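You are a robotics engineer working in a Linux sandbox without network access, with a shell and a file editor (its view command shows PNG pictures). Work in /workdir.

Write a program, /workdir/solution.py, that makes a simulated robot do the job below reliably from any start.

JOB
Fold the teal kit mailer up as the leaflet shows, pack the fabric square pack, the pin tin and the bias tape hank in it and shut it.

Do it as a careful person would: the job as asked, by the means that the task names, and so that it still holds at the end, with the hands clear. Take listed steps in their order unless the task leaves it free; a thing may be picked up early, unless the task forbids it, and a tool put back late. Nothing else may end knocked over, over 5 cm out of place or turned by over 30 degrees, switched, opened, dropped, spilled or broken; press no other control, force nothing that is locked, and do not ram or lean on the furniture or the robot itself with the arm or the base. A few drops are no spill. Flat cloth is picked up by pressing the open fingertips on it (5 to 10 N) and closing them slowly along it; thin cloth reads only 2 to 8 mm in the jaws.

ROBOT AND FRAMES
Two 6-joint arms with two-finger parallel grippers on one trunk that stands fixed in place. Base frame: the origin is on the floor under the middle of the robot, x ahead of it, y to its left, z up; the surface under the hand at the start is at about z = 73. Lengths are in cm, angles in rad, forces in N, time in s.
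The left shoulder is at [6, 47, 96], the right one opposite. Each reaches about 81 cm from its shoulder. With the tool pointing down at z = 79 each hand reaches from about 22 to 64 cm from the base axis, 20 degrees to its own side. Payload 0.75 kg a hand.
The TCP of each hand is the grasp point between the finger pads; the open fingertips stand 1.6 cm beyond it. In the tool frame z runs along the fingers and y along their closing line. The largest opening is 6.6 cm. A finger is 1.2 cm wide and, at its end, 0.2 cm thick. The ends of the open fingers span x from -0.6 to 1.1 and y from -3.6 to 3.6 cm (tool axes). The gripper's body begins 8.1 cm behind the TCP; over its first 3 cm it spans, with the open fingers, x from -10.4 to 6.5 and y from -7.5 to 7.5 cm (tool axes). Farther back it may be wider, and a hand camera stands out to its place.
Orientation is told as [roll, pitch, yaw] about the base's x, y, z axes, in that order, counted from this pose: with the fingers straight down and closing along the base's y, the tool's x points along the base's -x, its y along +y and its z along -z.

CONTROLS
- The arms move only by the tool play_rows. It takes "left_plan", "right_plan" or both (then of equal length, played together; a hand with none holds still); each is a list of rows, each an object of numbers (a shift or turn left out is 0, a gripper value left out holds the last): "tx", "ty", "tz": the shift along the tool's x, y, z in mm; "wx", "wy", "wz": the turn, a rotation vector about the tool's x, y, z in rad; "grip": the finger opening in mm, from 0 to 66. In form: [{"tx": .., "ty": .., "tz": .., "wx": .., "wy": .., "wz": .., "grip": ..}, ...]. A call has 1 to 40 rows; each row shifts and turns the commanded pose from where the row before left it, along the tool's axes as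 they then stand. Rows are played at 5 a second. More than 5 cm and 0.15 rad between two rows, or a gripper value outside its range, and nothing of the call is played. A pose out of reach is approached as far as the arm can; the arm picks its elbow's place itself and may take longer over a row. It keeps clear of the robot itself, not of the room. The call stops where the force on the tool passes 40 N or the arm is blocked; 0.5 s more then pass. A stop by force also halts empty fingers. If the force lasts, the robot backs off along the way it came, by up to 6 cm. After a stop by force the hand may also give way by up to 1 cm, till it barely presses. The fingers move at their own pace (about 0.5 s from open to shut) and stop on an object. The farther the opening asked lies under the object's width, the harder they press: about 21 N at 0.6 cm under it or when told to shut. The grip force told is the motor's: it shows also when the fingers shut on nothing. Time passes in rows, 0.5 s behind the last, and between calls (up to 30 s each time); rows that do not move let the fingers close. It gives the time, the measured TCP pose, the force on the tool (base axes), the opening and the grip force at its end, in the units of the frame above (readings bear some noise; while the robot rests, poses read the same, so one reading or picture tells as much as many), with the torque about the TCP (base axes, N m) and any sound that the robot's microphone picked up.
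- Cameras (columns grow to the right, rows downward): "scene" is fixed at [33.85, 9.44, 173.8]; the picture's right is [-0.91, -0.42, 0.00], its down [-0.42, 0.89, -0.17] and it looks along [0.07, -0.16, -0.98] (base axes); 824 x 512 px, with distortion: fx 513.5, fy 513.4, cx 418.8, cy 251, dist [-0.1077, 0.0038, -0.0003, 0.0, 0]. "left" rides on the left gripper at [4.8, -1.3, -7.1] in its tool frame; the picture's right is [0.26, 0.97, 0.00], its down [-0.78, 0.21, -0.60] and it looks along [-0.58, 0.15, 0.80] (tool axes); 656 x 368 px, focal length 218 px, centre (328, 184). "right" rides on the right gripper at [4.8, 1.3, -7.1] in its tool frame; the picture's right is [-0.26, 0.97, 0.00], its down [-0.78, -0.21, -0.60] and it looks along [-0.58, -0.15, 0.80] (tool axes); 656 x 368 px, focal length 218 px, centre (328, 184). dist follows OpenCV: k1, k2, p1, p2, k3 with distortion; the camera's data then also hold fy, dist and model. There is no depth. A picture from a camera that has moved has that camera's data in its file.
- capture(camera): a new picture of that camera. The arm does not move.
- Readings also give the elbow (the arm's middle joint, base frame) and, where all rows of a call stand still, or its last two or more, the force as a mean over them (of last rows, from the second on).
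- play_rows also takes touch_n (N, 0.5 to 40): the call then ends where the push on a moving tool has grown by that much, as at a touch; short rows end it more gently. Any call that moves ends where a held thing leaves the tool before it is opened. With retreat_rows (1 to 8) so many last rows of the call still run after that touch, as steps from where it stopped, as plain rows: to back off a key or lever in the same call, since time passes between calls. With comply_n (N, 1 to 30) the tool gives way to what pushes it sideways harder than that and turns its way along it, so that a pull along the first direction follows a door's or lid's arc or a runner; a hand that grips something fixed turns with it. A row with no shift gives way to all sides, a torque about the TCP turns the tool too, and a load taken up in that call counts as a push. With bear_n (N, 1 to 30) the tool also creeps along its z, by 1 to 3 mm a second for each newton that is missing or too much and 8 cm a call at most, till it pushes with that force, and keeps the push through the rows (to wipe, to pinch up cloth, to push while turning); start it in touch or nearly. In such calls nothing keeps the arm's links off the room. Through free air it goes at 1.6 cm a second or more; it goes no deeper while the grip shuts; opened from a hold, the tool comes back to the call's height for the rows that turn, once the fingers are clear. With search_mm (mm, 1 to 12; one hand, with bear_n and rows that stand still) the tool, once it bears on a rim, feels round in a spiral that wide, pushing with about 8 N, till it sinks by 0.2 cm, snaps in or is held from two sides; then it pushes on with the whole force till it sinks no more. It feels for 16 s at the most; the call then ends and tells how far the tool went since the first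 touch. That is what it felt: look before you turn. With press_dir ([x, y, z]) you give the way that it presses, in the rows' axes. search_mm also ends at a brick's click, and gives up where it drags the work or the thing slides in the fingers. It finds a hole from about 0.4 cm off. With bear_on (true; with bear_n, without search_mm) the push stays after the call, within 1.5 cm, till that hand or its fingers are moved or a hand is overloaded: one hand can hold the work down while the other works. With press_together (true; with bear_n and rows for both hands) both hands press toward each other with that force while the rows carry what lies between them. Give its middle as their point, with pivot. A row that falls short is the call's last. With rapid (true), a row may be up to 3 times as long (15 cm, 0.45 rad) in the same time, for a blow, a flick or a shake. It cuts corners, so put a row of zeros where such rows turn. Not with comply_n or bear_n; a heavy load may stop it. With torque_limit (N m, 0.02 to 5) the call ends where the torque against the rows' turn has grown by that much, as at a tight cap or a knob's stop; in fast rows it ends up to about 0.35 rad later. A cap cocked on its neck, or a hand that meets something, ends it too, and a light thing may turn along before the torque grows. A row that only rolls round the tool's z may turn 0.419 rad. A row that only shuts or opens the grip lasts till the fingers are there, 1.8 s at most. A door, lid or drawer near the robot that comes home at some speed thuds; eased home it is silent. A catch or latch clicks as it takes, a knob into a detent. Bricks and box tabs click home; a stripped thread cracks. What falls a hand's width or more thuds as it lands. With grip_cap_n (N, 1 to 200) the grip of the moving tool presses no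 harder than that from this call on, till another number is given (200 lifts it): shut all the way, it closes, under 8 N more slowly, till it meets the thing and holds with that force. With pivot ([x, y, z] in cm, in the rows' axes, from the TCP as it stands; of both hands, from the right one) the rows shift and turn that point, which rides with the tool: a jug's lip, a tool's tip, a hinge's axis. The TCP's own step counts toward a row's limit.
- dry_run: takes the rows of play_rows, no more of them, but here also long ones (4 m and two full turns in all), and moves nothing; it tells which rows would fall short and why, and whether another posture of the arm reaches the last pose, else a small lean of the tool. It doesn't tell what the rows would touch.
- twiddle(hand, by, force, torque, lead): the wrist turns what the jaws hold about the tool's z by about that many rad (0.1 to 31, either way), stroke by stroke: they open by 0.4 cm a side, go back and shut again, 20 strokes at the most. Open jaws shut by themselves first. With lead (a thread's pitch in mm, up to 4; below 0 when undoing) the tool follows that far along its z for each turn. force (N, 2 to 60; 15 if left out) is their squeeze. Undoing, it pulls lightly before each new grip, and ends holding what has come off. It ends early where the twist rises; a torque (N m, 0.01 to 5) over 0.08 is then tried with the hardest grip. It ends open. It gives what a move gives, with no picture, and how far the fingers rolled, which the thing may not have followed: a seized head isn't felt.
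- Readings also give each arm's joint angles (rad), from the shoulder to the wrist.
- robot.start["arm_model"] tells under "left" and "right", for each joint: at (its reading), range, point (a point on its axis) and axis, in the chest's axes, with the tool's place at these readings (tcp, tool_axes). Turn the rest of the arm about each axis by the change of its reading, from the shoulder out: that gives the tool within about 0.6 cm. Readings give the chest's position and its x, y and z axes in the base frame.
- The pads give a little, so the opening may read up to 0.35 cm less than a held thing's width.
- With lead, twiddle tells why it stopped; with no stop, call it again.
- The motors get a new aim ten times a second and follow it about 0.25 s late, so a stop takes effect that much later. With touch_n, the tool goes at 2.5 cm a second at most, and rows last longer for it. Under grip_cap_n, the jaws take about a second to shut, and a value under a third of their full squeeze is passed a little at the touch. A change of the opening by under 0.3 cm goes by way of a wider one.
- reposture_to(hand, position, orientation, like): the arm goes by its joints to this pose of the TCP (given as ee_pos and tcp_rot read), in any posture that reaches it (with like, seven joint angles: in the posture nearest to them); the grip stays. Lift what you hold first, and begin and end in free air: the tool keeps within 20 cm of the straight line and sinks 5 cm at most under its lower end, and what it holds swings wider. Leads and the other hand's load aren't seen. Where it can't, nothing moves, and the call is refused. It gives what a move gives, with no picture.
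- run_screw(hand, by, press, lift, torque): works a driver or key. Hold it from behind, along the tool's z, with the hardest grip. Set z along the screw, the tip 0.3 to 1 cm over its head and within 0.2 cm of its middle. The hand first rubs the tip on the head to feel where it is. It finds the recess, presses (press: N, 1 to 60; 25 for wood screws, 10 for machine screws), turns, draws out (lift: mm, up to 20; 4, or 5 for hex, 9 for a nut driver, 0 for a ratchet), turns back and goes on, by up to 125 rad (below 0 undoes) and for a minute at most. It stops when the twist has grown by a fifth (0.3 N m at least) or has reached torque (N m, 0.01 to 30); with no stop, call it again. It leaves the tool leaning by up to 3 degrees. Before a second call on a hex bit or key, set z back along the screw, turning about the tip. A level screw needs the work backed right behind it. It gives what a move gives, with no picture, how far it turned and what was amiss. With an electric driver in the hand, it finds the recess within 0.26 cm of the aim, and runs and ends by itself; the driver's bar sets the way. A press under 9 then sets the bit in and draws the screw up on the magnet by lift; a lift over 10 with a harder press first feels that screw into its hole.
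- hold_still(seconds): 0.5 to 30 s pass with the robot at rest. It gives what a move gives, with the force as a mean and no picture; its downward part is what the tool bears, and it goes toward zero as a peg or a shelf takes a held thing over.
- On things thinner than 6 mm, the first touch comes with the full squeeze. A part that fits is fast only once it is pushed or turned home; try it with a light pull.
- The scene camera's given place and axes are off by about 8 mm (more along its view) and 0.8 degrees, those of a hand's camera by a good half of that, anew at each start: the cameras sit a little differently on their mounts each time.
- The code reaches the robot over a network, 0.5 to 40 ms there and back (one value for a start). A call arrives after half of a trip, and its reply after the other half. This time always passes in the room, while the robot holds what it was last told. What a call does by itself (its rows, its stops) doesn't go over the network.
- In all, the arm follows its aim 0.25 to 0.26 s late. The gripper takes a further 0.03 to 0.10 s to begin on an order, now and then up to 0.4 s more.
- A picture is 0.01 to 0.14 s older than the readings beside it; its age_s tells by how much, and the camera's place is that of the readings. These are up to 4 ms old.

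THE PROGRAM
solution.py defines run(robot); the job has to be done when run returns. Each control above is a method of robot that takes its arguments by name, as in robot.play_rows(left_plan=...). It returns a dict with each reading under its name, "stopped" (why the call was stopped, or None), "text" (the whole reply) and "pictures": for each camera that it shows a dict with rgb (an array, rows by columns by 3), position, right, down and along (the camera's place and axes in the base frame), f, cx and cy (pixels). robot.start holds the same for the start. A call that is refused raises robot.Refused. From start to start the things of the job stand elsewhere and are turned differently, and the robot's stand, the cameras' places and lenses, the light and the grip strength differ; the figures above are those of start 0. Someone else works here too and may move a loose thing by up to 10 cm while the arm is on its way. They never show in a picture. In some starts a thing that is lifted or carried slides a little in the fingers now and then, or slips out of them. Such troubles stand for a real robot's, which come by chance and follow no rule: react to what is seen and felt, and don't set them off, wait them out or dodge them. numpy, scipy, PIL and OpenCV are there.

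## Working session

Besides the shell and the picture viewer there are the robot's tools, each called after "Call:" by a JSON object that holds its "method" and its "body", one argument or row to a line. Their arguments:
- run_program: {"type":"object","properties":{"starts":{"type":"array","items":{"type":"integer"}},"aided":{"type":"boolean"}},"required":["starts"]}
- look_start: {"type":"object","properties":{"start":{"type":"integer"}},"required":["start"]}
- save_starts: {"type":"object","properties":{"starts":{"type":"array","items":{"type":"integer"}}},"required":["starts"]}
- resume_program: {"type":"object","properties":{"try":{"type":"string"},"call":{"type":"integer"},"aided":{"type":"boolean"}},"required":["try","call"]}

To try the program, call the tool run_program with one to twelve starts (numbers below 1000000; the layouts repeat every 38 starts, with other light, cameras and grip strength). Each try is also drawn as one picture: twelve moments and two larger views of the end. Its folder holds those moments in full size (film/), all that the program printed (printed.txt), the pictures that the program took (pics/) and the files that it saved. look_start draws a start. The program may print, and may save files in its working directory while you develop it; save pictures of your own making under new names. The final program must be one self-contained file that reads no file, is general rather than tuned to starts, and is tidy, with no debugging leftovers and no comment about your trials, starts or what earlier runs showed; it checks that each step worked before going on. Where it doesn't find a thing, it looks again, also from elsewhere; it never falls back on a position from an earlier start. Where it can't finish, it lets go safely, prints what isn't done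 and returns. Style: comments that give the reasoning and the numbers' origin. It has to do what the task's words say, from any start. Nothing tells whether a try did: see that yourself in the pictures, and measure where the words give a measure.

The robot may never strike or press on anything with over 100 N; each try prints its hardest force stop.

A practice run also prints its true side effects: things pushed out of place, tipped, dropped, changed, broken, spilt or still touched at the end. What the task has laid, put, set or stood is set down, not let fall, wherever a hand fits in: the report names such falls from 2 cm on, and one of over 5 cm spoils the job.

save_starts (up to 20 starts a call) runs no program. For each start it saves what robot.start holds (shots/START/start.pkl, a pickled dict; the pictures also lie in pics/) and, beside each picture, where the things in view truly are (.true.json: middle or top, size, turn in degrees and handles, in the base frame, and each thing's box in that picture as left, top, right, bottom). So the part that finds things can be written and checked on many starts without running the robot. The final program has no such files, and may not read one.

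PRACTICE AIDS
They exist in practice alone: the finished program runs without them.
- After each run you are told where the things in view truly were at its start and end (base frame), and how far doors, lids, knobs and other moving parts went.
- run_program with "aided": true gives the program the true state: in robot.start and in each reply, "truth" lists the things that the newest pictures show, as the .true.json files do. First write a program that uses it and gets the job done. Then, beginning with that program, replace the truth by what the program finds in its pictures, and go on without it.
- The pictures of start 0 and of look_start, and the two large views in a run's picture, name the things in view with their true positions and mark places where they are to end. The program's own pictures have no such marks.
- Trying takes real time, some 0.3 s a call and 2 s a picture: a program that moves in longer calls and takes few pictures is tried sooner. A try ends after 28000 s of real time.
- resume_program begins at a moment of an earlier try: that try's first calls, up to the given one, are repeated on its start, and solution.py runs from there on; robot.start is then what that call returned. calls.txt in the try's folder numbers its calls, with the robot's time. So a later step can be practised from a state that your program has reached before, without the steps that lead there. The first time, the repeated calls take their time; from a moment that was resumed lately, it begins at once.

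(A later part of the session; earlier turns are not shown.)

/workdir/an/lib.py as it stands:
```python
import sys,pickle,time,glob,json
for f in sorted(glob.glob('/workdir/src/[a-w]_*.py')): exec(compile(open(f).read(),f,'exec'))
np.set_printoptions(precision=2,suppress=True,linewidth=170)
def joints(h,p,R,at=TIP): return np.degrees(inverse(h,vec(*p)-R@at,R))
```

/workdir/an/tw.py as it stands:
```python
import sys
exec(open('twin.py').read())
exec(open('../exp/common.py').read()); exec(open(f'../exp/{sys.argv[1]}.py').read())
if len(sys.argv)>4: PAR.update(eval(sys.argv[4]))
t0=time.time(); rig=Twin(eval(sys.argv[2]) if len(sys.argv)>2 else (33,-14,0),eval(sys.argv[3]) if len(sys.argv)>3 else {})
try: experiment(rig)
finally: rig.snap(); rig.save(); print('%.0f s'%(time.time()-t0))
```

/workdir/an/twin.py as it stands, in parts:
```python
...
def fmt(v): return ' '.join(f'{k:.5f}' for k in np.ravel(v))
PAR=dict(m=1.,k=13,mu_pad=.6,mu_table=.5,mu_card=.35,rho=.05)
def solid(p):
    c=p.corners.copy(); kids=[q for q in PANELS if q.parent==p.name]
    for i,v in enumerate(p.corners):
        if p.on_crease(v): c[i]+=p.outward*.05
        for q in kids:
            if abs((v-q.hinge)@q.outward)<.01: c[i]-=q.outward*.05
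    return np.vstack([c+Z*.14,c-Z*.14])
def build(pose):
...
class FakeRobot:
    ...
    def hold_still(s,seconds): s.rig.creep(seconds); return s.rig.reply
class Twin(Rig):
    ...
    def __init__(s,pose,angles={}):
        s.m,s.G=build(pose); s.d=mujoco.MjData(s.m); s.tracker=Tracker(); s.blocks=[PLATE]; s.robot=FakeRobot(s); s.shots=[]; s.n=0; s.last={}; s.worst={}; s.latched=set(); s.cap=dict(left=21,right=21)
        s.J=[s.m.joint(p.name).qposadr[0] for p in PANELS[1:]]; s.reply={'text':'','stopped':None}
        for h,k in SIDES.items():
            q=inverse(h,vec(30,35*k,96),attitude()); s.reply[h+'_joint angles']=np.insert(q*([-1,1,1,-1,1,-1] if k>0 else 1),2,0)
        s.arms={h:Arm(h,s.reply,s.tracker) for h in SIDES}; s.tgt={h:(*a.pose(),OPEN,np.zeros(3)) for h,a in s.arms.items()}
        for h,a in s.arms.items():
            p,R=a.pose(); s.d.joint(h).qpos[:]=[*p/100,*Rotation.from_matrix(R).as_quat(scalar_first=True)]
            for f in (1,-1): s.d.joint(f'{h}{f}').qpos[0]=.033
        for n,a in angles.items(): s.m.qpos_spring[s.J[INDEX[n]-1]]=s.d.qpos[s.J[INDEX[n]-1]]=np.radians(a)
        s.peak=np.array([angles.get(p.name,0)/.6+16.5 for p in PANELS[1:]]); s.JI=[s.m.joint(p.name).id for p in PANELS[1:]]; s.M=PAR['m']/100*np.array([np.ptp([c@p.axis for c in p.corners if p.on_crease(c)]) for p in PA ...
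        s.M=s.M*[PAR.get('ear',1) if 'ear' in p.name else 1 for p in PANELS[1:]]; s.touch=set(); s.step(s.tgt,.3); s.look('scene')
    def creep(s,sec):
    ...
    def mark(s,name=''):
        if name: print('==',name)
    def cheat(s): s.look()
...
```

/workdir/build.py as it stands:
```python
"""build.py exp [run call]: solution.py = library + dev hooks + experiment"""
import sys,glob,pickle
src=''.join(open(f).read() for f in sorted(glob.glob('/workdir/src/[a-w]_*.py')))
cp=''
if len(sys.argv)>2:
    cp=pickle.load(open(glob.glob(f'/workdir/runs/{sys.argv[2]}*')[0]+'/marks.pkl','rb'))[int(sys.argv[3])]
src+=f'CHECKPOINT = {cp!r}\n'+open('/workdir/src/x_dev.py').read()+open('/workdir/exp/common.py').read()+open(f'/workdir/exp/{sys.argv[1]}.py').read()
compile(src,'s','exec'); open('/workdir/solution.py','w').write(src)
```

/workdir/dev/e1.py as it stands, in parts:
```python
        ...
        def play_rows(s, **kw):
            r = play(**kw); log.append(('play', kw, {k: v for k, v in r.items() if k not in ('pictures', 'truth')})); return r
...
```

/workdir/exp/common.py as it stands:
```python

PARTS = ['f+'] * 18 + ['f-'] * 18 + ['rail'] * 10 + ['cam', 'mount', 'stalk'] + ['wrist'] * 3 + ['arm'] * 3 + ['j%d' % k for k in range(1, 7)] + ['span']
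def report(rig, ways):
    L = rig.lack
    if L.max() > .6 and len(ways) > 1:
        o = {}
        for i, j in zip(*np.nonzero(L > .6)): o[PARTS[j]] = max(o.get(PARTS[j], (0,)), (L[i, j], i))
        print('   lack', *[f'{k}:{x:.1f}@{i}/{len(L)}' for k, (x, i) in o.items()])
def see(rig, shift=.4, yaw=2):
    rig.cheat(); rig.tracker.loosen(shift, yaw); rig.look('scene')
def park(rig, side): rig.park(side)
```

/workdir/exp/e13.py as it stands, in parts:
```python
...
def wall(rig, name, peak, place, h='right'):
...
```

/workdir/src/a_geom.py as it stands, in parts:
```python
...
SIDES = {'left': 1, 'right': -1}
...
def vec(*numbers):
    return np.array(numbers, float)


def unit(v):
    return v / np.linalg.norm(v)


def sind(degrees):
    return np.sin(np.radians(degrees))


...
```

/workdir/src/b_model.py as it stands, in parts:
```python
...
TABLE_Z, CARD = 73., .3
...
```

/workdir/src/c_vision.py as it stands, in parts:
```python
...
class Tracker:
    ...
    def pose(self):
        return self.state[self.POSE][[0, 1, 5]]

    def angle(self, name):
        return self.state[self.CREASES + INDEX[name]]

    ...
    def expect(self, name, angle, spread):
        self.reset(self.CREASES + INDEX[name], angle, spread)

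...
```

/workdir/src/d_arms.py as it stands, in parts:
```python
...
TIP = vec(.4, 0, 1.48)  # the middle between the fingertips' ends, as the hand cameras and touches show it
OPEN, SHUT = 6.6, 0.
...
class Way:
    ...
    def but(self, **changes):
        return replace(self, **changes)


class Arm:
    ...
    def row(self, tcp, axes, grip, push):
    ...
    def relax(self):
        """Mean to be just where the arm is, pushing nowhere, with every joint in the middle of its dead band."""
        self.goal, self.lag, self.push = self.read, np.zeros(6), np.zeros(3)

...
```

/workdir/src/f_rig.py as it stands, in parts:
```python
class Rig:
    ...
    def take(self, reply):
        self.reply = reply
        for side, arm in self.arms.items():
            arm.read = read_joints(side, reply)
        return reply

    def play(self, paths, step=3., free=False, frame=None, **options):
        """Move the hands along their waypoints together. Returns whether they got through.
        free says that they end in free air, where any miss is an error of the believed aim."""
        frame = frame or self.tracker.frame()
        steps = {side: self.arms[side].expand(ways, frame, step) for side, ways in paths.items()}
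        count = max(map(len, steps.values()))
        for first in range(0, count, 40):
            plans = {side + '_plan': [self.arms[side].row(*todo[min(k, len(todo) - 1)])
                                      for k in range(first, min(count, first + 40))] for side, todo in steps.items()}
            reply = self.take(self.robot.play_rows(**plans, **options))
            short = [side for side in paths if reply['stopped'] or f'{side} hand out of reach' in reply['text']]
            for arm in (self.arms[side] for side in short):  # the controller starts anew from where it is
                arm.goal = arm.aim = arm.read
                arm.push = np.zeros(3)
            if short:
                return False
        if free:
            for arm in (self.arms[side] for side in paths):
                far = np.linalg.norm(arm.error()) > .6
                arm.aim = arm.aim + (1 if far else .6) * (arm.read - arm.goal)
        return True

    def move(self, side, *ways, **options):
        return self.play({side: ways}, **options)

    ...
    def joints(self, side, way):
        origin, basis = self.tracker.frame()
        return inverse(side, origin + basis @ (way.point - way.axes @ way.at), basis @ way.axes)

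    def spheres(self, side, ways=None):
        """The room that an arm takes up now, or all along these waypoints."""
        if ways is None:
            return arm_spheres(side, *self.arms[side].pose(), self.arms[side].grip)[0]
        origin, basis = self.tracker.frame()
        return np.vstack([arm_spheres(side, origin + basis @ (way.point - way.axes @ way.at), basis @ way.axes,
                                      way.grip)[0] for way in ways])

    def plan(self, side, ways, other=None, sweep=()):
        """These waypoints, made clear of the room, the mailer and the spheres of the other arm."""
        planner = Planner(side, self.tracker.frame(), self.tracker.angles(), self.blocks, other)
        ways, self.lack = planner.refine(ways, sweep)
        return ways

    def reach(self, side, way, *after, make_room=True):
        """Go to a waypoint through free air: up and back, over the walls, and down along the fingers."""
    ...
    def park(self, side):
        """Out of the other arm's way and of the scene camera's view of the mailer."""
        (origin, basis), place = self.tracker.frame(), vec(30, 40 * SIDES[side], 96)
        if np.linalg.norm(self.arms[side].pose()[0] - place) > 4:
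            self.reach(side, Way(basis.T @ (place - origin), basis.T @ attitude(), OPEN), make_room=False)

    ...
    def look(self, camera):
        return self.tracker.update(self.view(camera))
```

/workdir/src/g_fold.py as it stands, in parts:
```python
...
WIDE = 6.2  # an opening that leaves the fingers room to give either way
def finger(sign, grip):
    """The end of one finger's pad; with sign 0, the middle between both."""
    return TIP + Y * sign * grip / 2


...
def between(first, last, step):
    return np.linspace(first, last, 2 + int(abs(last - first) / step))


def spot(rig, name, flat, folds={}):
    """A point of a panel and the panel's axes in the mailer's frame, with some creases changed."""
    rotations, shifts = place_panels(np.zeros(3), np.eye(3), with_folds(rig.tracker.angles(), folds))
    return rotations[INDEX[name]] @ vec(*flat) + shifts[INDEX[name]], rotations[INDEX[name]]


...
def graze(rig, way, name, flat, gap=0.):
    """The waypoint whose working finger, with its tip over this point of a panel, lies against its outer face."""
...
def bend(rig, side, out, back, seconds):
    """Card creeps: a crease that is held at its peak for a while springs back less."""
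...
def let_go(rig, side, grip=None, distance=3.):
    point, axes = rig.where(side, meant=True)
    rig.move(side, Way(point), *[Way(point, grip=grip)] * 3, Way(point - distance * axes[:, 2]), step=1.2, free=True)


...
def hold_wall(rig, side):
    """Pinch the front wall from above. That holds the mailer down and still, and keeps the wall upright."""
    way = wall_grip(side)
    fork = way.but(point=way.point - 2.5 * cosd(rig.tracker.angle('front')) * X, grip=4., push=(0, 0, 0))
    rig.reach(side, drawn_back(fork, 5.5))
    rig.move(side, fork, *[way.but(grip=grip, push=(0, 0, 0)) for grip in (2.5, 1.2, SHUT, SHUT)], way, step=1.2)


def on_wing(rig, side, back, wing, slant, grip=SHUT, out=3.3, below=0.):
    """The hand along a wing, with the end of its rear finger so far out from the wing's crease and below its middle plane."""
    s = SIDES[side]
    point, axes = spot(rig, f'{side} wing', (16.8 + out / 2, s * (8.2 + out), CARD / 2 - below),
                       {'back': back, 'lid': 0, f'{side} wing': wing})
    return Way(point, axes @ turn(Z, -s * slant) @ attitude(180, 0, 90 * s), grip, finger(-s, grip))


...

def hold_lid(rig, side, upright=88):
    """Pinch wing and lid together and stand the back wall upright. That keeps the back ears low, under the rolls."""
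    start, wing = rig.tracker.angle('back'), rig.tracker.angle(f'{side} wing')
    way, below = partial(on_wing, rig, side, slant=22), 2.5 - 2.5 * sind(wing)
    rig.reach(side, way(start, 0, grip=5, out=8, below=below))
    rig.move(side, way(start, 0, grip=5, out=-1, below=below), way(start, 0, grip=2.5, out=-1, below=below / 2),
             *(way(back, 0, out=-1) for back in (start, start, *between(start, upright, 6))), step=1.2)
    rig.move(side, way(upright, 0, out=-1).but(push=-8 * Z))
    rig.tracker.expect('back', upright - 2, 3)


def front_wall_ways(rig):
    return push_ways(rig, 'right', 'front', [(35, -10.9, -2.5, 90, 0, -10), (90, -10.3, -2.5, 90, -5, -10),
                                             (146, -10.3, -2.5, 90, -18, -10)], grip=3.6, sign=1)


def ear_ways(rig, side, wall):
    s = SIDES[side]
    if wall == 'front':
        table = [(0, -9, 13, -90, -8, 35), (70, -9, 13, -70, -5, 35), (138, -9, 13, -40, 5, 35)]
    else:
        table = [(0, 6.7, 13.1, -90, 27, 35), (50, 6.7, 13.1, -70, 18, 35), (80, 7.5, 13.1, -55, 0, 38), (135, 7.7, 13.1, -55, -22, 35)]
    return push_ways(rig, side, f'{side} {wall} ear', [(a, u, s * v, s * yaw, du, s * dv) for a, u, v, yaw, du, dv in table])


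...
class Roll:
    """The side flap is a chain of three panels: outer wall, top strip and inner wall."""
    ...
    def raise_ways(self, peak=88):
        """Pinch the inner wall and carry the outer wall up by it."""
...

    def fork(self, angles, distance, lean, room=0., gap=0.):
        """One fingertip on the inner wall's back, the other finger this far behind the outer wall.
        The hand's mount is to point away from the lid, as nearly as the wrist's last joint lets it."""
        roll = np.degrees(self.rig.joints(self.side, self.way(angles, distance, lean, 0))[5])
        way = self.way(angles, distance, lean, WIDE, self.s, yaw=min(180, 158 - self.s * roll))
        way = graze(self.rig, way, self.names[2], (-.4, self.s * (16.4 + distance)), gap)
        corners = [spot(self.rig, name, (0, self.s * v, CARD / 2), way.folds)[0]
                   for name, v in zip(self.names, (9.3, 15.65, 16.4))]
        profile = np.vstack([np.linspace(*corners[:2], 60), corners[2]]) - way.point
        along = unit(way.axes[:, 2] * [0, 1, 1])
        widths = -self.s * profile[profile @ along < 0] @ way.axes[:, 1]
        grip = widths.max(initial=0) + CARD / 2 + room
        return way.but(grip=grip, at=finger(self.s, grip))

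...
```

Call:
{"method": "resume_program", "body": {
  "try": "064_start12",
  "call": 193,
  "aided": true
}}

```text
start 12: the program ran to its end; ended at 561 s after 15 calls; force stops 0; side effects: kit box front is still touched; kit box right inner is still touched; picture: runs/065_start12/film.png
truly, at the start (base frame, cm): teal kit mailer middle [38.2, -12.3, 73.1], turned -102.0 degrees; fabric square pack middle [55.6, 26.0, 74.2], turned 121.0 degrees; teal kit mailer inside top [38.6, -12.4, 73.3], turned -102.0 degrees; pin tin middle [48.5, 22.8, 74.2], turned 112.0 degrees; bias tape hank middle [42.2, 18.7, 74.2], turned 120.0 degrees; teal kit mailer front wall middle [29.6, -10.5, 73.1], turned to 0.0 degrees (shut 90.0, open 0.0); notions tray middle [49.0, 22.6, 73.6], turned 117.0 degrees; teal kit mailer left front ear middle [32.1, 0.7, 73.1], turned to -0.0 degrees (shut 90.0, open 0.0); teal kit mailer left outer wall middle [40.8, -0.1, 73.1], turned to -0.0 degrees (shut 90.0, open 0.0); teal kit mailer right front ear middle [27.3, -21.7, 73.1], turned to -0.0 degrees (shut 90.0, open 0.0); teal kit mailer left inner wall middle [42.3, 6.6, 73.1], turned to 0.0 degrees (shut 90.0, open 0.0); teal kit mailer back wall middle [46.8, -14.2, 73.1], turned to -0.0 degrees (shut 90.0, open 0.0); teal kit mailer right outer wall middle [35.5, -24.6, 73.1], turned to -0.0 degrees (shut 90.0, open 0.0); teal kit mailer left wall top middle [41.6, 3.3, 73.1], turned to 0.0 degrees (shut 90.0, open 0.0); teal kit mailer left back ear middle [49.1, -2.9, 73.1], turned to 0.0 degrees (shut 90.0, open 0.0); teal kit mailer right wall top middle [34.8, -28.0, 73.1], turned to 0.0 degrees (shut 90.0, open 0.0)
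truly, at the end (base frame, cm): teal kit mailer middle [35.7, -15.2, 73.1], turned -96.0 degrees; fabric square pack middle [55.6, 26.0, 74.2], turned 121.0 degrees; teal kit mailer inside top [36.1, -15.2, 73.3], turned -96.0 degrees; pin tin middle [48.5, 22.8, 74.2], turned 112.0 degrees; bias tape hank middle [42.2, 18.7, 74.2], turned 120.0 degrees; teal kit mailer right inner wall middle [34.9, -22.5, 77.4], turned to 104.3 degrees (shut 90.0, open 0.0); teal kit mailer right outer wall middle [34.7, -24.6, 76.3], turned to 87.6 degrees (shut 90.0, open 0.0); teal kit mailer right wall top middle [34.7, -24.5, 79.7], turned to 44.8 degrees (shut 90.0, open 0.0); teal kit mailer right front ear middle [31.6, -23.8, 76.2], turned to 89.3 degrees (shut 90.0, open 0.0); teal kit mailer front wall middle [30.1, -14.6, 76.3], turned to 89.8 degrees (shut 90.0, open 0.0); teal kit mailer left front ear middle [33.5, -5.2, 76.2], turned to 74.2 degrees (shut 90.0, open 0.0); teal kit mailer right lid wing middle [40.7, -26.2, 85.0], turned to 12.1 degrees (shut 90.0, open 0.0); teal kit mailer back wall middle [41.6, -15.8, 76.3], turned to 85.3 degrees (shut 90.0, open 0.0); teal kit mailer left back ear middle [40.1, -6.1, 76.4], turned to 79.1 degrees (shut 90.0, open 0.0); teal kit mailer left outer wall middle [37.0, -2.7, 73.2], turned to 0.7 degrees (shut 90.0, open 0.0); teal kit mailer lid middle [42.2, -15.8, 84.9], turned to 0.1 degrees (shut 90.0, open 0.0)
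truly, parts that move: teal kit mailer front wall turns from 90 (shut) to 0 (open) degrees: 0 at the start, 0 to 89.8 on the way, 89.8 at the end; teal kit mailer left front ear turns from 90 (shut) to 0 (open) degrees: -0 at the start, -0 to 74.3 on the way, 74.2 at the end; teal kit mailer left outer wall turns from 90 (shut) to 0 (open) degrees: -0 at the start, -0 to 0.8 on the way, 0.7 at the end; teal kit mailer right front ear turns from 90 (shut) to 0 (open) degrees: -0 at the start, -0 to 90 on the way, 89.3 at the end; teal kit mailer left inner wall turns from 90 (shut) to 0 (open) degrees: 0 at the start, 0 to 30.3 on the way, 30.3 at the end; teal kit mailer back wall turns from 90 (shut) to 0 (open) degrees: -0 at the start, -0 to 87 on the way, 85.3 at the end; teal kit mailer right outer wall turns from 90 (shut) to 0 (open) degrees: -0 at the start, -0 to 90.4 on the way, 87.6 at the end; teal kit mailer left wall top turns from 90 (shut) to 0 (open) degrees: 0 at the start, 0 to 0 on the way, 0 at the end
194 r -0.8,-9.4,2.7 e -0.4,-0.6,-0.7 F 2,0,-2 g0.84 H 6,-6,-2 |35.7 -15.5 0.1 y-5 t0| RI=121 RO=90 RT=59 RFE=90 LBE=79 L=4 RW=12 F=81 B=87 LFE=74 
195 l 5.8,14.4,15.2 e 0.4,-0.2,1.4 F 10,-7,-6 g4.00 H -0,-0,-0 |35.9 -15.3 0.7 y-5 t2| RI=119 RT=60 L=1 LI=30 
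196 look l 196 0.80 [ 36.1 -14.9  -4.3] F=79 B=87 LFE=75 LBE=80 LI=31 RFE=79 RBE=78 RO=90 RT=58 RI=122 RW=10 / |35.9 -15.3 0.7 y-5 t2| RI=119 RO=90 RT=60 RFE=90 RW=12 F=81 B=87 LBE=79 LI=30 
197 l -6.2,5.8,8.4 e -0.0,0.0,0.0 F -7,11,3 g4.00 H 0,1,0 |36.0 -15.2 1.0 y-5 t3| 
198 l -6.0,3.0,3.1 e -0.4,0.0,-0.5 F 4,-8,9 g0.28 H 0,2,-0 |35.9 -15.3 0.4 y-6 t3| 
199 look l 0 0.00 [ 36.1 -14.9  -4.3] F=79 B=87 LFE=75 LBE=80 LI=31 RFE=79 RBE=78 RO=90 RT=58 RI=122 RW=10 / |35.9 -15.3 0.4 y-6 t3| RI=119 RO=90 RFE=90 RT=60 F=82 LFE=74 RW=12 LBE=79 B=87 
200 l -6.0,3.0,3.1 e -0.7,0.0,-0.5 F -8,9,11 g0.28 H 2,1,0 
201 look r 1 0.25 [ 36.1 -14.9  -4.3] F=79 B=87 LFE=75 LBE=80 LI=31 RFE=79 RBE=78 RO=90 RT=58 RI=122 RW=10 / |35.9 -15.4 0.4 y-5 t3| RI=119 RO=90 RFE=90 RT=60 F=82 LFE=74 RW=12 LBE=79 B=87 
202 r -0.8,-9.2,2.8 e -0.4,-0.4,-0.5 F 7,6,8 g0.85 H -6,8,8 |35.8 -15.4 0.2 y-7 t2| 
203 r -0.8,-9.2,2.7 e -0.4,-0.4,-0.6 F 10,9,11 g0.86 H -6,4,5 |35.8 -15.4 0.1 y-7 t0| 
204 r -0.9,-9.2,2.7 e -0.5,-0.3,-0.6 F 8,7,15 g0.85 H -4,4,5 F=83 
205 look r 7 0.70 [ 36.1 -14.9  -4.3] F=79 B=87 LFE=75 LBE=80 LI=31 RFE=79 RBE=78 RO=90 RT=58 RI=122 RW=10 / |35.7 -15.4 0.1 y-7 t0| RI=119 RO=90 RFE=90 RT=61 F=83 LFE=74 RW=12 LBE=79 B=87 
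206 r -0.6,-9.1,2.8 e 0.2,0.1,0.2 F 6,4,-9 g0.87 H -4,4,9 |35.8 -15.3 0.2 y-5 t1| 
207 r -0.5,-8.5,3.5 e 0.4,0.7,0.8 F 2,1,-0 g2.02 H -3,2,6 RI=113 RT=48 F=90 
208 r -0.4,-8.5,3.6 e 0.4,0.7,0.9 F 2,1,-5 g3.53 H -3,1,6 |35.7 -15.2 0.0 y-6 t0| RI=104 RO=88 RT=45 B=85
```

```bash
cd /workdir; grep -h "stopped in" runs/06*/printed.txt | cut -c1-330 | tail -3; python - <<'E'
s=open('src/f_rig.py').read()
a=s.index("        count = max(map(len, steps.values()))"); b=s.index("        if free:")
s=s[:a]+'''        done, count = 0, max(map(len, steps.values()))
        while done < count:
            plans = {side + '_plan': [self.arms[side].row(*todo[min(k, len(todo) - 1)])
                                      for k in range(done, min(count, done + 40))] for side, todo in steps.items()}
            reply = self.take(self.robot.play_rows(**plans, **options))
            short = [side for side in paths if f'{side} hand out of reach' in reply['text']]
            for side in SIDES if reply['stopped'] else short:  # the controller starts anew from where the arm is
                self.arms[side].aim = self.arms[side].read
            if reply['stopped'] and 'left the tool' in reply['stopped']:
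                # A panel that slides between the fingers sets this off. Go on, and let a holding hand press again.
                done += max(1, int(re.search(r'stopped in row (\\d+)', reply['text'] + 'stopped in row 1')[1]) - 1)
                count = max(count, done + 1)
                steps = {**{side: [(*arm.pose(), arm.grip, arm.push)] for side, arm in self.arms.items()}, **steps}
            elif reply['stopped'] or short:
                for side in SIDES if reply['stopped'] else short:
                    self.arms[side].relax()
                return False
            else:
                done += 40
'''+s[b:]
open('src/f_rig.py','w').write(s)
s=open('src/a_geom.py').read()
open('src/a_geom.py','w').write('import re\n'+s)
s=open('src/g_fold.py').read()
a=s.index('def hold_lid'); b=s.index('def front_wall_ways')
s=s[:a]+'''def prop_lid(rig, side, upright=95):
    """A finger behind the wing stands the back wall up. Wing and lid crease give a few degrees."""
    start, wing = rig.tracker.angle('back'), rig.tracker.angle(f'{side} wing')
    way = partial(on_wing, rig, side, wing=wing, slant=22, grip=3.5, out=1.5)
    rig.reach(side, way(start, out=8, below=1.7))
    rig.move(side, way(start, below=1.7), *(way(back, below=.15) for back in between(start, upright, 6)), step=1.2)
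    rig.tracker.expect('back', 89, 3)


'''+s[b:]
a=s.index('    def fork(self')
s=s[:a]+'''    def fork(self, angles, distance, lean, room=0., press=0., gap=0.):
        """One fingertip on the inner wall's back, the other finger this far behind the outer wall.
        The hand's mount is to point away from the lid, as nearly as the wrist's last joint lets it."""
        roll = np.degrees(self.rig.joints(self.side, self.way(angles, distance, lean, 0))[5])
        way = self.way(angles, distance, lean, WIDE, self.s, yaw=min(180, 158 - self.s * roll))
        way = graze(self.rig, way, self.names[2], (-.9, self.s * (16.4 + distance)), gap)
        corners = [spot(self.rig, name, (0, self.s * v, CARD / 2), way.folds)[0]
                   for name, v in zip(self.names, (9.3, 15.65, 16.4))]
        profile = np.vstack([np.linspace(*corners[:2], 60), corners[2]]) - way.point
        along = unit(way.axes[:, 2] * [0, 1, 1])
        widths = -self.s * profile[profile @ along < 0] @ way.axes[:, 1]
        grip = widths.max(initial=0) + CARD / 2 + room
        push = spot(self.rig, self.names[2], (0, 0, 0), way.folds)[1] @ vec(0, .5 * self.s, 1) * press
        return way.but(grip=grip, at=finger(self.s, grip), push=push)

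    def bend_ways(self):
        now = list(map(self.rig.tracker.angle, self.names))
        return [self.fork(*row) for row in (
            (now, 1.2, 52, 2, 0, 2), (now, 1.2, 52, 2, 0, .3), ((68, 0, 27), 1.1, 44, 2.5, .5), ((87, 3, 35), 1, 34, 3, 1.5),
            ((90, 8, 52), 1, 24, 3, 3), ((90, 15, 70), 1, 16, 2.5, 4.5), ((90, 30, 72), 1.1, 12, 1.5, 4.5), ((90, 50, 68), 1.4, 9, .6, 3.5))]

    def close_ways(self):
        return [self.fork(*row) for row in (
            ((90, 68, 66), 1.8, 6, .2, 3), ((90, 82, 70), 2.2, 4, 0, 2), ((90, 88, 80), 2.7, 3), ((90, 90, 90), 3.2, 3))]
'''
open('src/g_fold.py','w').write(s)
E
cat > exp/e27.py <<'E'
def steps(rig, side, ways, n):
    for k in range(0, len(ways), n): rig.move(side, *ways[k:k + n], step=1.2)
def experiment(rig):
    R, L = 'right', 'left'; rig.cheat()
    if not rig.arms[L].push.any(): hold_wall(rig, L)
    roll = Roll(rig, R)
    ways = roll.bend_ways(); rig.plan(R, ways, rig.spheres(L)); rig.reach(R, ways[0]); rig.look(R); steps(rig, R, roll.bend_ways()[1:], 1)
    for n, a in zip(roll.names, (90, 50, 68)): rig.tracker.expect(n, a, 8)
    let_go(rig, L, 4, 6); prop_lid(rig, L); rig.look(R)
    ways = roll.close_ways(); steps(rig, R, ways, 1)
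    w = ways[-1].but(grip=SHUT, at=TIP, point=ways[-1].point - .5 * Y)
    rig.move(R, *[w] * 4, grip_cap_n=12); rig.move(R, w.but(push=-8 * Z)); rig.move(R, w.but(push=-16 * Z))
    rig.look(R); rig.move(R, w, grip_cap_n=200)
    for g in (2, 3.5): rig.move(R, *[w.but(grip=g)] * 2)
E
cd an; python tw.py e27 "(36.5,-15,-6)" "{'front':84,'back':77,'left back ear':80,'right back ear':78,'left front ear':75,'right front ear':78,'right outer':47,'right inner':23,'left inner':31,'right wing':10}" "dict(mu_table=.27,mu_pad=.65,m=.7,ear=1.5)"; cd ..; python build.py e27 060_start12 167
```

```text
138 r -1.5,-2.3,3.0 e 0.0,-0.0,-0.0 F -2,-2,5 g3.57 H -1,3,3 stopped in row 1 (right hand): the force on the tool passed its limit at 40 N (the readings are from after the stop); the commanded pose is now the me |36.9 -14.6 0.0 y-3 t0| F=142 LFE=-12 RFE=-12 
184 r 0.1,-7.4,4.7 e 0.0,-0.0,0.0 F 2,2,-1 g1.98 H -6,4,-0 stopped in row 1 (right hand): the held thing left the tool; the commanded pose is now the measured one RT=24 RI=126 RO=90 
1 r -3.9,-25.5,23.0 F 0,-0,-0 F=84 B=71 LFE=75 LBE=80 LI=30 RFE=79 RBE=78 RO=43 RI=23 RW=10 |36.5 -15.0 -0.0 y-6 t0|  
2 l -5.9,5.8,8.4 F -0,-0,-0  
3 l -5.7,3.0,3.6 F -0,0,8 F=90 RFE=86  l.f>F 
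4 r -0.8,-16.8,4.3 F 0,0,-0  l.f>F 
5 r -0.9,-15.7,5.6 F -0,0,0  l.f>F r.f>RI 
6 r -0.9,-12.4,7.9 F 0,-0,-0 RO=68  l.f>F r.f>RI 
7 r -0.8,-9.3,8.3 F 0,-1,0 B=68 RFE=90 RBE=89 RO=88 RT=4 RI=30  l.f>F r.f>RI 
8 r -0.8,-8.3,8.0 F 1,-2,2 RT=12 RI=45  l.f>F r.f>RI 
9 r -0.8,-7.9,7.6 F 1,-0,5 RBE=92 RT=25 RI=53  l.f>F r.f>RI 
10 r -0.8,-7.7,7.0 F 1,-0,3 RT=52 RI=46  l.f>F r.f>RI 
11 r -0.8,-7.5,6.6 F 1,-1,5 RBE=99 RT=61 RI=50  l.f>F r.f>RI 
12 l -5.6,6.0,8.8 F -0,0,0 F=85 RBE=88 RO=86 RI=53 |36.4 -14.8 -0.0 y-9 t0|  l.f>F r.f>RI 
13 l 12.5,16.2,13.8 F -0,-0,-0 |36.3 -15.1 -0.0 y-13 t0|  r.f>RI r.f>RO 
14 l 4.8,9.7,12.0 F -0,-0,-0  r.f>RI r.f>RO 
15 r -0.9,-7.3,5.7 F 0,-0,4 RT=58 RI=74 |35.7 -14.9 -0.0 y-14 t0|  r.f>RI 
16 r -0.9,-7.5,5.1 F 0,-0,5 RT=52 RI=96  r.f>RI r.f>RO 
17 r -0.9,-7.9,4.9 F 0,-0,10 RO=88 RT=47 RI=109 |35.4 -14.9 -0.0 y-12 t0|  r.f>RI r.f>RO 
18 r -0.8,-8.3,4.9 F 1,-1,15 RT=44 RI=115  r.f>RI r.f>RO 
19 r -0.8,-8.8,4.6 F 1,-1,13  r.f>RI r.f>RO 
20 r -0.8,-8.8,4.1 F 0,-0,15 |35.6 -15.1 -0.0 y-12 t0|  r.f>RI r.f>RO 
21 r -0.8,-8.8,3.4 F 1,-1,16  r.f>RI r.f>RO 
22 r -0.8,-8.7,3.5 F 0,0,2 RT=40 RI=120 |35.0 -15.4 -0.0 y-11 t0|  r.f>RI r.f>RO 
23 r -0.9,-8.7,3.5 F 0,-0,2  r.f>RI r.f>RO 
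24 r -0.9,-8.7,3.4 F -0,-0,1 RT=49 RI=96 |34.8 -16.0 -0.0 y-11 t0|  r.f>RI r.f>RO 
30 s
```

```bash
cd /workdir; python - <<'E'
s=open('src/g_fold.py').read()
a=s.index('def prop_lid')
s=s[:a]+'''def hold_lid(rig, side, upright=92):
    """Pinch wing and lid together and stand the back wall upright. That keeps the back ears low, under the rolls."""
    start, wing = rig.tracker.angle('back'), rig.tracker.angle(f'{side} wing')
    way, below = partial(on_wing, rig, side, slant=22), 2.5 - 2.5 * sind(wing)
    rig.reach(side, way(start, 0, grip=5, out=8, below=below))
    rig.move(side, way(start, 0, grip=5, out=-1, below=below), way(start, 0, grip=2.5, out=-1, below=below / 2),
             *(way(back, 0, out=-1) for back in (start, start, *between(start, upright, 6))), step=1.2)
    rig.move(side, way(upright, 0, out=-1).but(push=-8 * Z))
    rig.tracker.expect('back', upright - 4, 3)


'''+s[a:]
s=s.replace("(146, -10.3, -2.5, 90, -18, -10)","(154, -10.3, -2.5, 90, -18, -10)").replace("(138, -9, 13, -40, 5, 35)","(150, -9, 13, -35, 8, 35)")
open('src/g_fold.py','w').write(s)
E
cat > exp/e27.py <<'E'
def steps(rig, side, ways, n):
    for k in range(0, len(ways), n): rig.move(side, *ways[k:k + n], step=1.2)
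def say(rig, name):
    v = rig.verbose; rig.verbose = True; see(rig); rig.cheat(); rig.verbose = v; rig.mark(name)
def experiment(rig):
    R, L = 'right', 'left'; rig.cheat(); rig.verbose = False
    bend(rig, R, *front_wall_ways(rig), 20); let_go(rig, L); park(rig, L); say(rig, 'front')
    hold_wall(rig, R); say(rig, 'held')
    for wall in ('back', 'front'): bend(rig, L, *ear_ways(rig, L, wall), 8)
    say(rig, 'left ears')
    let_go(rig, R, 4, 6); hold_wall(rig, L)
    for wall in ('back', 'front'): bend(rig, R, *ear_ways(rig, R, wall), 12)
    say(rig, 'ears')
    roll = Roll(rig, R); out, back = roll.raise_ways(); rig.plan(R, out, rig.spheres(L)); bend(rig, R, out, back, 8); 
    let_go(rig, L, 4, 6); say(rig, 'raised'); rig.verbose = True
    hold_lid(rig, L, 88); say(rig, 'lid')
    ways = roll.bend_ways(); rig.plan(R, ways, rig.spheres(L)); rig.reach(R, ways[0]); rig.look(R); steps(rig, R, roll.bend_ways()[1:], 1)
    rig.move(L, on_wing(rig, L, 93, 0, 22, out=-1).but(push=-8 * Z))
    ways = roll.close_ways(); steps(rig, R, ways, 1)
    w = ways[-1].but(grip=SHUT, at=TIP, point=ways[-1].point - .5 * Y)
    rig.move(R, *[w] * 4, grip_cap_n=12); rig.move(R, w.but(push=-8 * Z)); rig.move(R, w.but(push=-16 * Z))
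    rig.look(R); rig.move(R, w, grip_cap_n=200)
    for g in (2, 3.5): rig.move(R, *[w.but(grip=g)] * 2)
E
python build.py e27 061_start12 131
```

```text
(no output)
```

Call:
{"method": "resume_program", "body": {
  "try": "061_start12",
  "call": 131,
  "aided": true
}}

```text
start 12: the program ran to its end; ended at 643 s after 64 calls; force stops 0; side effects: kit box lid is still touched; kit box right inner is still touched; picture: runs/066_start12/film.png
truly, at the start (base frame, cm): teal kit mailer middle [38.2, -12.3, 73.1], turned -102.0 degrees; fabric square pack middle [55.6, 26.0, 74.2], turned 121.0 degrees; teal kit mailer inside top [38.6, -12.4, 73.3], turned -102.0 degrees; pin tin middle [48.5, 22.8, 74.2], turned 112.0 degrees; bias tape hank middle [42.2, 18.7, 74.2], turned 120.0 degrees; teal kit mailer front wall middle [29.6, -10.5, 73.1], turned to 0.0 degrees (shut 90.0, open 0.0); notions tray middle [49.0, 22.6, 73.6], turned 117.0 degrees; teal kit mailer left front ear middle [32.1, 0.7, 73.1], turned to -0.0 degrees (shut 90.0, open 0.0); teal kit mailer left outer wall middle [40.8, -0.1, 73.1], turned to -0.0 degrees (shut 90.0, open 0.0); teal kit mailer right front ear middle [27.3, -21.7, 73.1], turned to -0.0 degrees (shut 90.0, open 0.0); teal kit mailer left inner wall middle [42.3, 6.6, 73.1], turned to 0.0 degrees (shut 90.0, open 0.0); teal kit mailer back wall middle [46.8, -14.2, 73.1], turned to -0.0 degrees (shut 90.0, open 0.0); teal kit mailer right outer wall middle [35.5, -24.6, 73.1], turned to -0.0 degrees (shut 90.0, open 0.0); teal kit mailer left wall top middle [41.6, 3.3, 73.1], turned to 0.0 degrees (shut 90.0, open 0.0); teal kit mailer left back ear middle [49.1, -2.9, 73.1], turned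 to 0.0 degrees (shut 90.0, open 0.0); teal kit mailer right wall top middle [34.8, -28.0, 73.1], turned to 0.0 degrees (shut 90.0, open 0.0)
truly, at the end (base frame, cm): teal kit mailer middle [36.2, -14.8, 73.2], turned -94.0 degrees; fabric square pack middle [55.6, 26.0, 74.2], turned 121.0 degrees; teal kit mailer inside top [36.6, -14.8, 73.3], turned -94.0 degrees; pin tin middle [48.5, 22.8, 74.2], turned 112.0 degrees; bias tape hank middle [42.2, 18.7, 74.2], turned 120.0 degrees; teal kit mailer right inner wall middle [35.7, -22.3, 77.3], turned to 107.9 degrees (shut 90.0, open 0.0); teal kit mailer right outer wall middle [35.6, -24.2, 76.3], turned to 88.2 degrees (shut 90.0, open 0.0); teal kit mailer left lid wing middle [42.2, -4.6, 85.0], turned to 0.1 degrees (shut 90.0, open 0.0); teal kit mailer right wall top middle [35.6, -24.1, 79.7], turned to 44.3 degrees (shut 90.0, open 0.0); teal kit mailer right front ear middle [32.2, -23.6, 76.4], turned to 89.2 degrees (shut 90.0, open 0.0); teal kit mailer left back ear middle [40.0, -5.6, 76.2], turned to 80.0 degrees (shut 90.0, open 0.0); teal kit mailer lid middle [41.5, -15.1, 84.9], turned to 2.9 degrees (shut 90.0, open 0.0); teal kit mailer right lid wing middle [40.7, -25.6, 85.0], turned to 4.9 degrees (shut 90.0, open 0.0); teal kit mailer front wall middle [30.3, -14.4, 76.3], turned to 84.1 degrees (shut 90.0, open 0.0); teal kit mailer back wall middle [41.8, -15.1, 76.3], turned to 90.2 degrees (shut 90.0, open 0.0); teal kit mailer left front ear middle [33.3, -5.0, 76.4], turned to 76.2 degrees (shut 90.0, open 0.0)
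truly, parts that move: teal kit mailer front wall turns from 90 (shut) to 0 (open) degrees: 0 at the start, 0 to 144.1 on the way, 84.1 at the end; teal kit mailer left front ear turns from 90 (shut) to 0 (open) degrees: -0 at the start, -17.1 to 129.8 on the way, 76.2 at the end; teal kit mailer left outer wall turns from 90 (shut) to 0 (open) degrees: -0 at the start, -0.2 to 0.3 on the way, 0.3 at the end; teal kit mailer right front ear turns from 90 (shut) to 0 (open) degrees: -0 at the start, -17.1 to 136.9 on the way, 89.2 at the end; teal kit mailer left inner wall turns from 90 (shut) to 0 (open) degrees: 0 at the start, 0 to 30.4 on the way, 30.3 at the end; teal kit mailer back wall turns from 90 (shut) to 0 (open) degrees: -0 at the start, -0 to 90.2 on the way, 90.2 at the end; teal kit mailer right outer wall turns from 90 (shut) to 0 (open) degrees: -0 at the start, -0 to 90.4 on the way, 88.2 at the end; teal kit mailer left wall top turns from 90 (shut) to 0 (open) degrees: 0 at the start, -0.2 to 0 on the way, -0.2 at the end
 ears call 163
169 look s 249 0.92 [ 36.4 -14.9  -3.5] F=88 B=72 LFE=76 LBE=80 LI=31 RFE=81 RBE=80 RO=46 RI=23 RW=10 / |36.7 -15.0 0.0 y-4 t0| RI=23 LFE=76 F=86 RW=11 LBE=80 RO=47 RBE=79 RFE=83 
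== raised call 169
170 r -4.8,-25.4,23.1 e 0.0,0.0,0.1 F 1,-1,3 g6.61 
171 l 12.8,16.3,13.7 e 0.2,0.1,-0.1 F -12,6,3 g4.97 
172 l 6.1,7.3,10.9 e 0.1,0.1,0.1 F 12,-8,-7 g0.18 |36.4 -15.0 0.1 y-4 t1| L=2 B=85 
173 l 6.0,7.3,10.6 e -0.0,0.1,-0.2 F -1,2,14 g0.18 
174 look s 225 0.80 [ 36.3 -14.7  -3.4] F=89 B=85 L=3 LFE=76 LBE=80 LI=31 RFE=81 RBE=80 RO=45 RI=22 RW=10 / |36.4 -15.0 0.1 y-4 t0| LBE=80 L=2 B=86 LFE=76 LI=30 F=86 RW=11 
== lid call 174
175 r -0.8,-16.6,4.6 e -0.1,-0.0,0.1 F -5,-2,6 g2.12 H -1,-0,12 RO=44 RBE=81 
176 look r 64 0.90 [ 36.5 -14.6  -3.3] F=87 B=85 L=3 LFE=76 LBE=80 LI=31 RFE=81 RBE=80 RO=45 RI=22 RW=10 / |36.4 -15.0 0.1 y-4 t0| RI=23 RO=44 LBE=80 RFE=82 L=2 RBE=81 B=85 RW=11 LFE=76 
177 r -0.9,-15.6,5.7 e -0.0,-0.1,-0.1 F 5,-1,-7 g2.12 H -2,3,13 RO=46 
178 r -0.7,-12.4,8.0 e 0.2,-0.0,0.1 F 2,-1,-5 g2.63 H -0,2,13 RI=27 RO=69 RFE=86 RBE=86 
179 r -0.7,-9.3,8.4 e 0.2,0.1,0.1 F -0,-2,-5 g3.15 H -1,1,12 RT=2 RI=33 RFE=89 RO=89 RBE=89 F=84 
180 r -0.5,-8.5,8.1 e 0.4,-0.0,0.1 F -3,-7,5 g3.16 H -0,2,14 RT=8 RI=49 
181 r -0.5,-8.0,7.7 e 0.4,0.1,0.2 F -3,-6,6 g2.70 H -0,-1,12 RT=13 RI=68 
182 r -0.5,-7.8,7.2 e 0.4,0.0,0.0 F -4,-6,7 g2.65 H -1,1,12 RT=23 RI=78 
183 r -0.6,-7.3,6.5 e 0.3,0.1,-0.0 F -3,-5,5 g2.61 H 0,1,13 RT=31 RI=89 
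184 l 5.1,7.2,10.7 e -0.0,-0.0,-0.1 F 9,-8,1 g0.18 H -3,-5,5 RI=91 RW=6 B=90 
185 r -0.8,-7.3,5.4 e 0.1,-0.2,-0.3 F -4,-6,5 g2.53 H 9,-8,1 RT=30 RI=107 RO=86 RW=4 
186 r -0.7,-7.4,4.7 e 0.2,-0.0,-0.1 F -3,-2,4 g2.15 H 9,-7,1 RT=25 RI=126 RO=89 
187 r -0.7,-7.8,4.4 e 0.2,0.0,0.5 F -10,-10,20 g1.33 H 7,-6,1 |36.3 -14.8 0.0 y-3 t0| RT=36 RI=130 RW=6 
188 r -0.4,-8.1,3.5 e 0.5,0.2,0.2 F 0,3,10 g1.33 H 7,-5,2 RI=125 RT=46 
189 r -0.5,-8.8,3.3 e 0.4,-0.1,-0.0 F -5,-7,6 g1.10 H 6,-5,2 RT=52 
190 r -0.4,-8.9,3.2 e 0.5,-0.1,-0.1 F 7,4,10 g0.96 H 6,-5,2 RI=122 RT=55 
191 r -0.6,-8.9,3.0 e 0.3,-0.2,-0.3 F 6,3,16 g0.90 H 6,-5,2 RI=120 RT=59 
192 look r 9 1.00 [ 36.5 -14.6  -3.3] F=87 B=85 L=3 LFE=76 LBE=80 LI=31 RFE=81 RBE=80 RO=45 RI=22 RW=10 / |36.3 -14.8 0.0 y-3 t0| RI=120 RO=90 RT=59 RFE=90 RBE=90 LBE=80 L=3 RW=6 F=84 B=90 
193 r -0.8,-8.9,3.0 e 0.1,-0.1,-0.3 F 2,1,-4 g0.82 H 5,-5,3 
194 r -0.6,-8.5,3.4 e 0.3,0.3,0.1 F 1,1,-7 g2.06 H 6,-5,3 RI=114 RT=47 
195 r -0.8,-8.5,3.4 e 0.1,0.2,0.1 F 1,-0,-4 g3.46 H 5,-5,2 RI=108 RO=88 RT=44
```

```bash
cd /workdir; python - <<'E'
s=open('src/g_fold.py').read()
a=s.index('    def bend_ways')
s=s[:a]+'''    def bend_ways(self):
        now = list(map(self.rig.tracker.angle, self.names))
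        return [self.fork(*row) for row in (
            (now, 2.2, 52, 2, 0, 2), (now, 2.2, 52, 2, 0, .3), ((68, 0, 27), 2.1, 54, 2), ((87, 3, 40), 2, 56, 2, 1),
            ((90, 10, 68), 1.9, 56, 2, 2), ((90, 16, 88), 1.9, 56, 2, 4), ((90, 45, 62), 2, 56, 2, 10), ((90, 82, 25), 2, 56, 2, 14))]

    def close_ways(self):
        return [self.fork(*row) for row in (
            ((90, 62, 42), 2.3, 42, 2, 2), ((90, 62, 45), 2.5, 24, 2, 1), ((90, 65, 50), 2.7, 12, .6, 1),
            ((90, 72, 66), 3, 6, .2, 1), ((90, 80, 82), 3.3, 0), ((90, 85, 96), 3.7, -6))]
'''
open('src/g_fold.py','w').write(s)
s=open('an/twin.py').read()
s=s.replace("PAR.get('ear',1) if 'ear' in p.name else 1 for","PAR.get('ear',1) if 'ear' in p.name else 1.15 if 'top' in p.name else .9 if 'inner' in p.name else 1 for")
s=s.replace("    return np.vstack([c+Z*.14,c-Z*.14])","    if 'ear' in p.name: c=np.vstack([c,[(np.sign(c[0,0])*11.65,np.sign(c[0,1])*12,CARD/2)]])\n    return np.vstack([c+Z*.14,c-Z*.14])")
s=s.replace("PAR=dict(m=1.,k=13,mu_pad=.6,mu_table=.5,mu_card=.35,rho=.05)","PAR=dict(m=.7,k=13,mu_pad=.65,mu_table=.27,mu_card=.35,rho=.05,ear=1.2)")
open('an/twin.py','w').write(s)
E
cat > exp/e27.py <<'E'
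def steps(rig, side, ways, n):
    for k in range(0, len(ways), n): rig.move(side, *ways[k:k + n], step=1.2)
def experiment(rig):
    R, L = 'right', 'left'; rig.cheat(); roll = Roll(rig, R)
    if not rig.arms[L].push.any(): see(rig); hold_lid(rig, L, 88); see(rig)
    ways = roll.bend_ways(); rig.plan(R, ways, rig.spheres(L)); rig.reach(R, ways[0]); rig.look(R); ways = roll.bend_ways(); steps(rig, R, ways[1:-2], 1)
    rig.move(L, on_wing(rig, L, 92, 0, 22, out=-1).but(push=-8 * Z))
    steps(rig, R, ways[-2:], 1); rig.take(rig.robot.hold_still(seconds=8))
    ways = roll.close_ways(); steps(rig, R, ways, 1)
    w = ways[-1]; w = w.but(grip=SHUT, at=TIP, point=w.point + w.axes @ (TIP - w.at))
    rig.move(R, *[w] * 4, grip_cap_n=12); rig.move(R, w.but(push=-8 * Z)); rig.move(R, w.but(push=-16 * Z))
    rig.look(R); rig.move(R, w, grip_cap_n=200)
    for g in (2, 3.5): rig.move(R, *[w.but(grip=g)] * 2)
E
cd an; python tw.py e27 "(36.5,-15,-6)" "{'front':86,'back':77,'left back ear':80,'right back ear':78,'left front ear':75,'right front ear':83,'right outer':47,'right inner':23,'left inner':31,'right wing':10}"; cd ..; python build.py e27 066_start12 174
```

```text
1 r -3.9,-25.5,23.0 F 0,-0,-0 F=87 B=71 LFE=75 LBE=80 LI=30 RFE=83 RBE=78 RO=44 RI=23 RW=10 |36.5 -15.0 -0.0 y-6 t0|  
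2 l 14.3,16.2,12.9 F -0,-0,-0  
3 l 6.1,7.2,10.8 F 0,0,-0 B=87 RBE=83  l.f>L l.f>LW  l:LIMIT j1 -7
4 l 6.1,7.2,10.8 F 1,-0,8  l.f>L l.f>LW 
5 r -0.8,-17.2,5.2 F 0,0,-0  l.f>L l.f>LW 
6 r -0.9,-16.2,6.5 F -0,0,0  l.f>L l.f>LW r.f>RI 
7 r -0.9,-12.3,8.8 F 0,-0,0 RFE=86 RBE=87 RO=68 RI=28  l.f>L l.f>LW r.f>RI 
8 r -0.9,-8.5,8.9 F 0,-1,0 RFE=90 RBE=90 RO=90 RT=4 RI=32  l.f>L l.f>LW r.f>RI 
9 r -0.9,-7.6,8.2 F 0,-3,2 RT=15 RI=57  l.f>L l.f>LW r.f>RI 
10 r -0.9,-7.1,7.4 F 0,-1,3 RI=87  l.f>L l.f>LW r.f>RI 
11 l 5.4,7.3,10.7 F 1,1,7 B=91 RW=5  l.f>L l.f>LW r.f>RI 
12 r -0.8,-6.7,7.2 F 1,-3,11 RT=36 RI=68 RW=8 |36.3 -14.9 -0.0 y-6 t0|  l.f>L l.f>LW r.f>RI r.rail>RW 
13 r -0.8,-6.6,6.6 F 1,-4,13 RO=87 RT=96 RI=44 RW=11  l.f>L l.f>LW r.f>RI r.f>RT r.rail>RW 
14 r -1.1,-6.8,7.0 F -2,-6,4 B=85 L=6 RO=78 RT=62 RI=56 RW=32 |36.3 -14.5 -0.0 y-3 t0|  l.f>L l.f>LW r.f>RI r.f>RT r.rail>RW 
15 r -1.1,-5.2,7.7 F -2,9,15 LW=-8 RO=83 RT=52 RI=85 RW=10 |36.9 -16.5 -0.0 y3 t0|  l.f>L l.f>LW r.f>F r.f>RI r.rail>RW 
16 r -1.0,-5.8,5.9 F -1,2,2 LW=-13 RT=70 RI=77 |37.7 -16.7 -0.0 y8 t0|  l.f>L l.f>LW r.f>F r.f>RI 
17 r -1.0,-6.3,4.9 F -1,1,3 RO=87 RT=81 RI=74  l.f>L l.f>LW r.f>F r.f>RI 
18 r -1.0,-7.2,3.8 F -1,2,3 RT=85 |37.4 -16.4 -0.0 y6 t0|  l.f>L l.f>LW r.f>RI 
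19 r -0.9,-8.0,3.2 F -1,4,4 LW=-11 RI=79  l.f>L l.f>LW r.f>RI 
20 r -1.0,-9.0,3.0 F -1,2,1 RI=83 |37.1 -16.3 -0.0 y3 t0|  l.f>L l.f>LW r.f>RI 
21 r -1.0,-8.8,2.5 F -1,3,3 RT=89 RI=76  l.f>L l.f>LW r.f>RI 
22 r -1.0,-8.7,1.9 F -1,5,5  l.f>L l.f>LW r.f>RI 
23 r -0.9,-8.6,2.9 F 0,5,0 L=4 LW=-16 RT=79 RI=86 |38.2 -17.4 0.2 y10 t1|  l.f>L l.f>LW r.f>RI 
24 r -0.8,-8.4,3.1 F 1,8,1 RT=82 RI=83 |38.2 -17.8 0.1 y12 t1|  l.f>L l.f>LW r.f>RI 
25 r -0.8,-8.3,3.1 F 1,8,2 L=7 LW=-19 |38.3 -18.4 0.1 y14 t1|  l.f>L l.f>LW r.f>RI 
26 s
```

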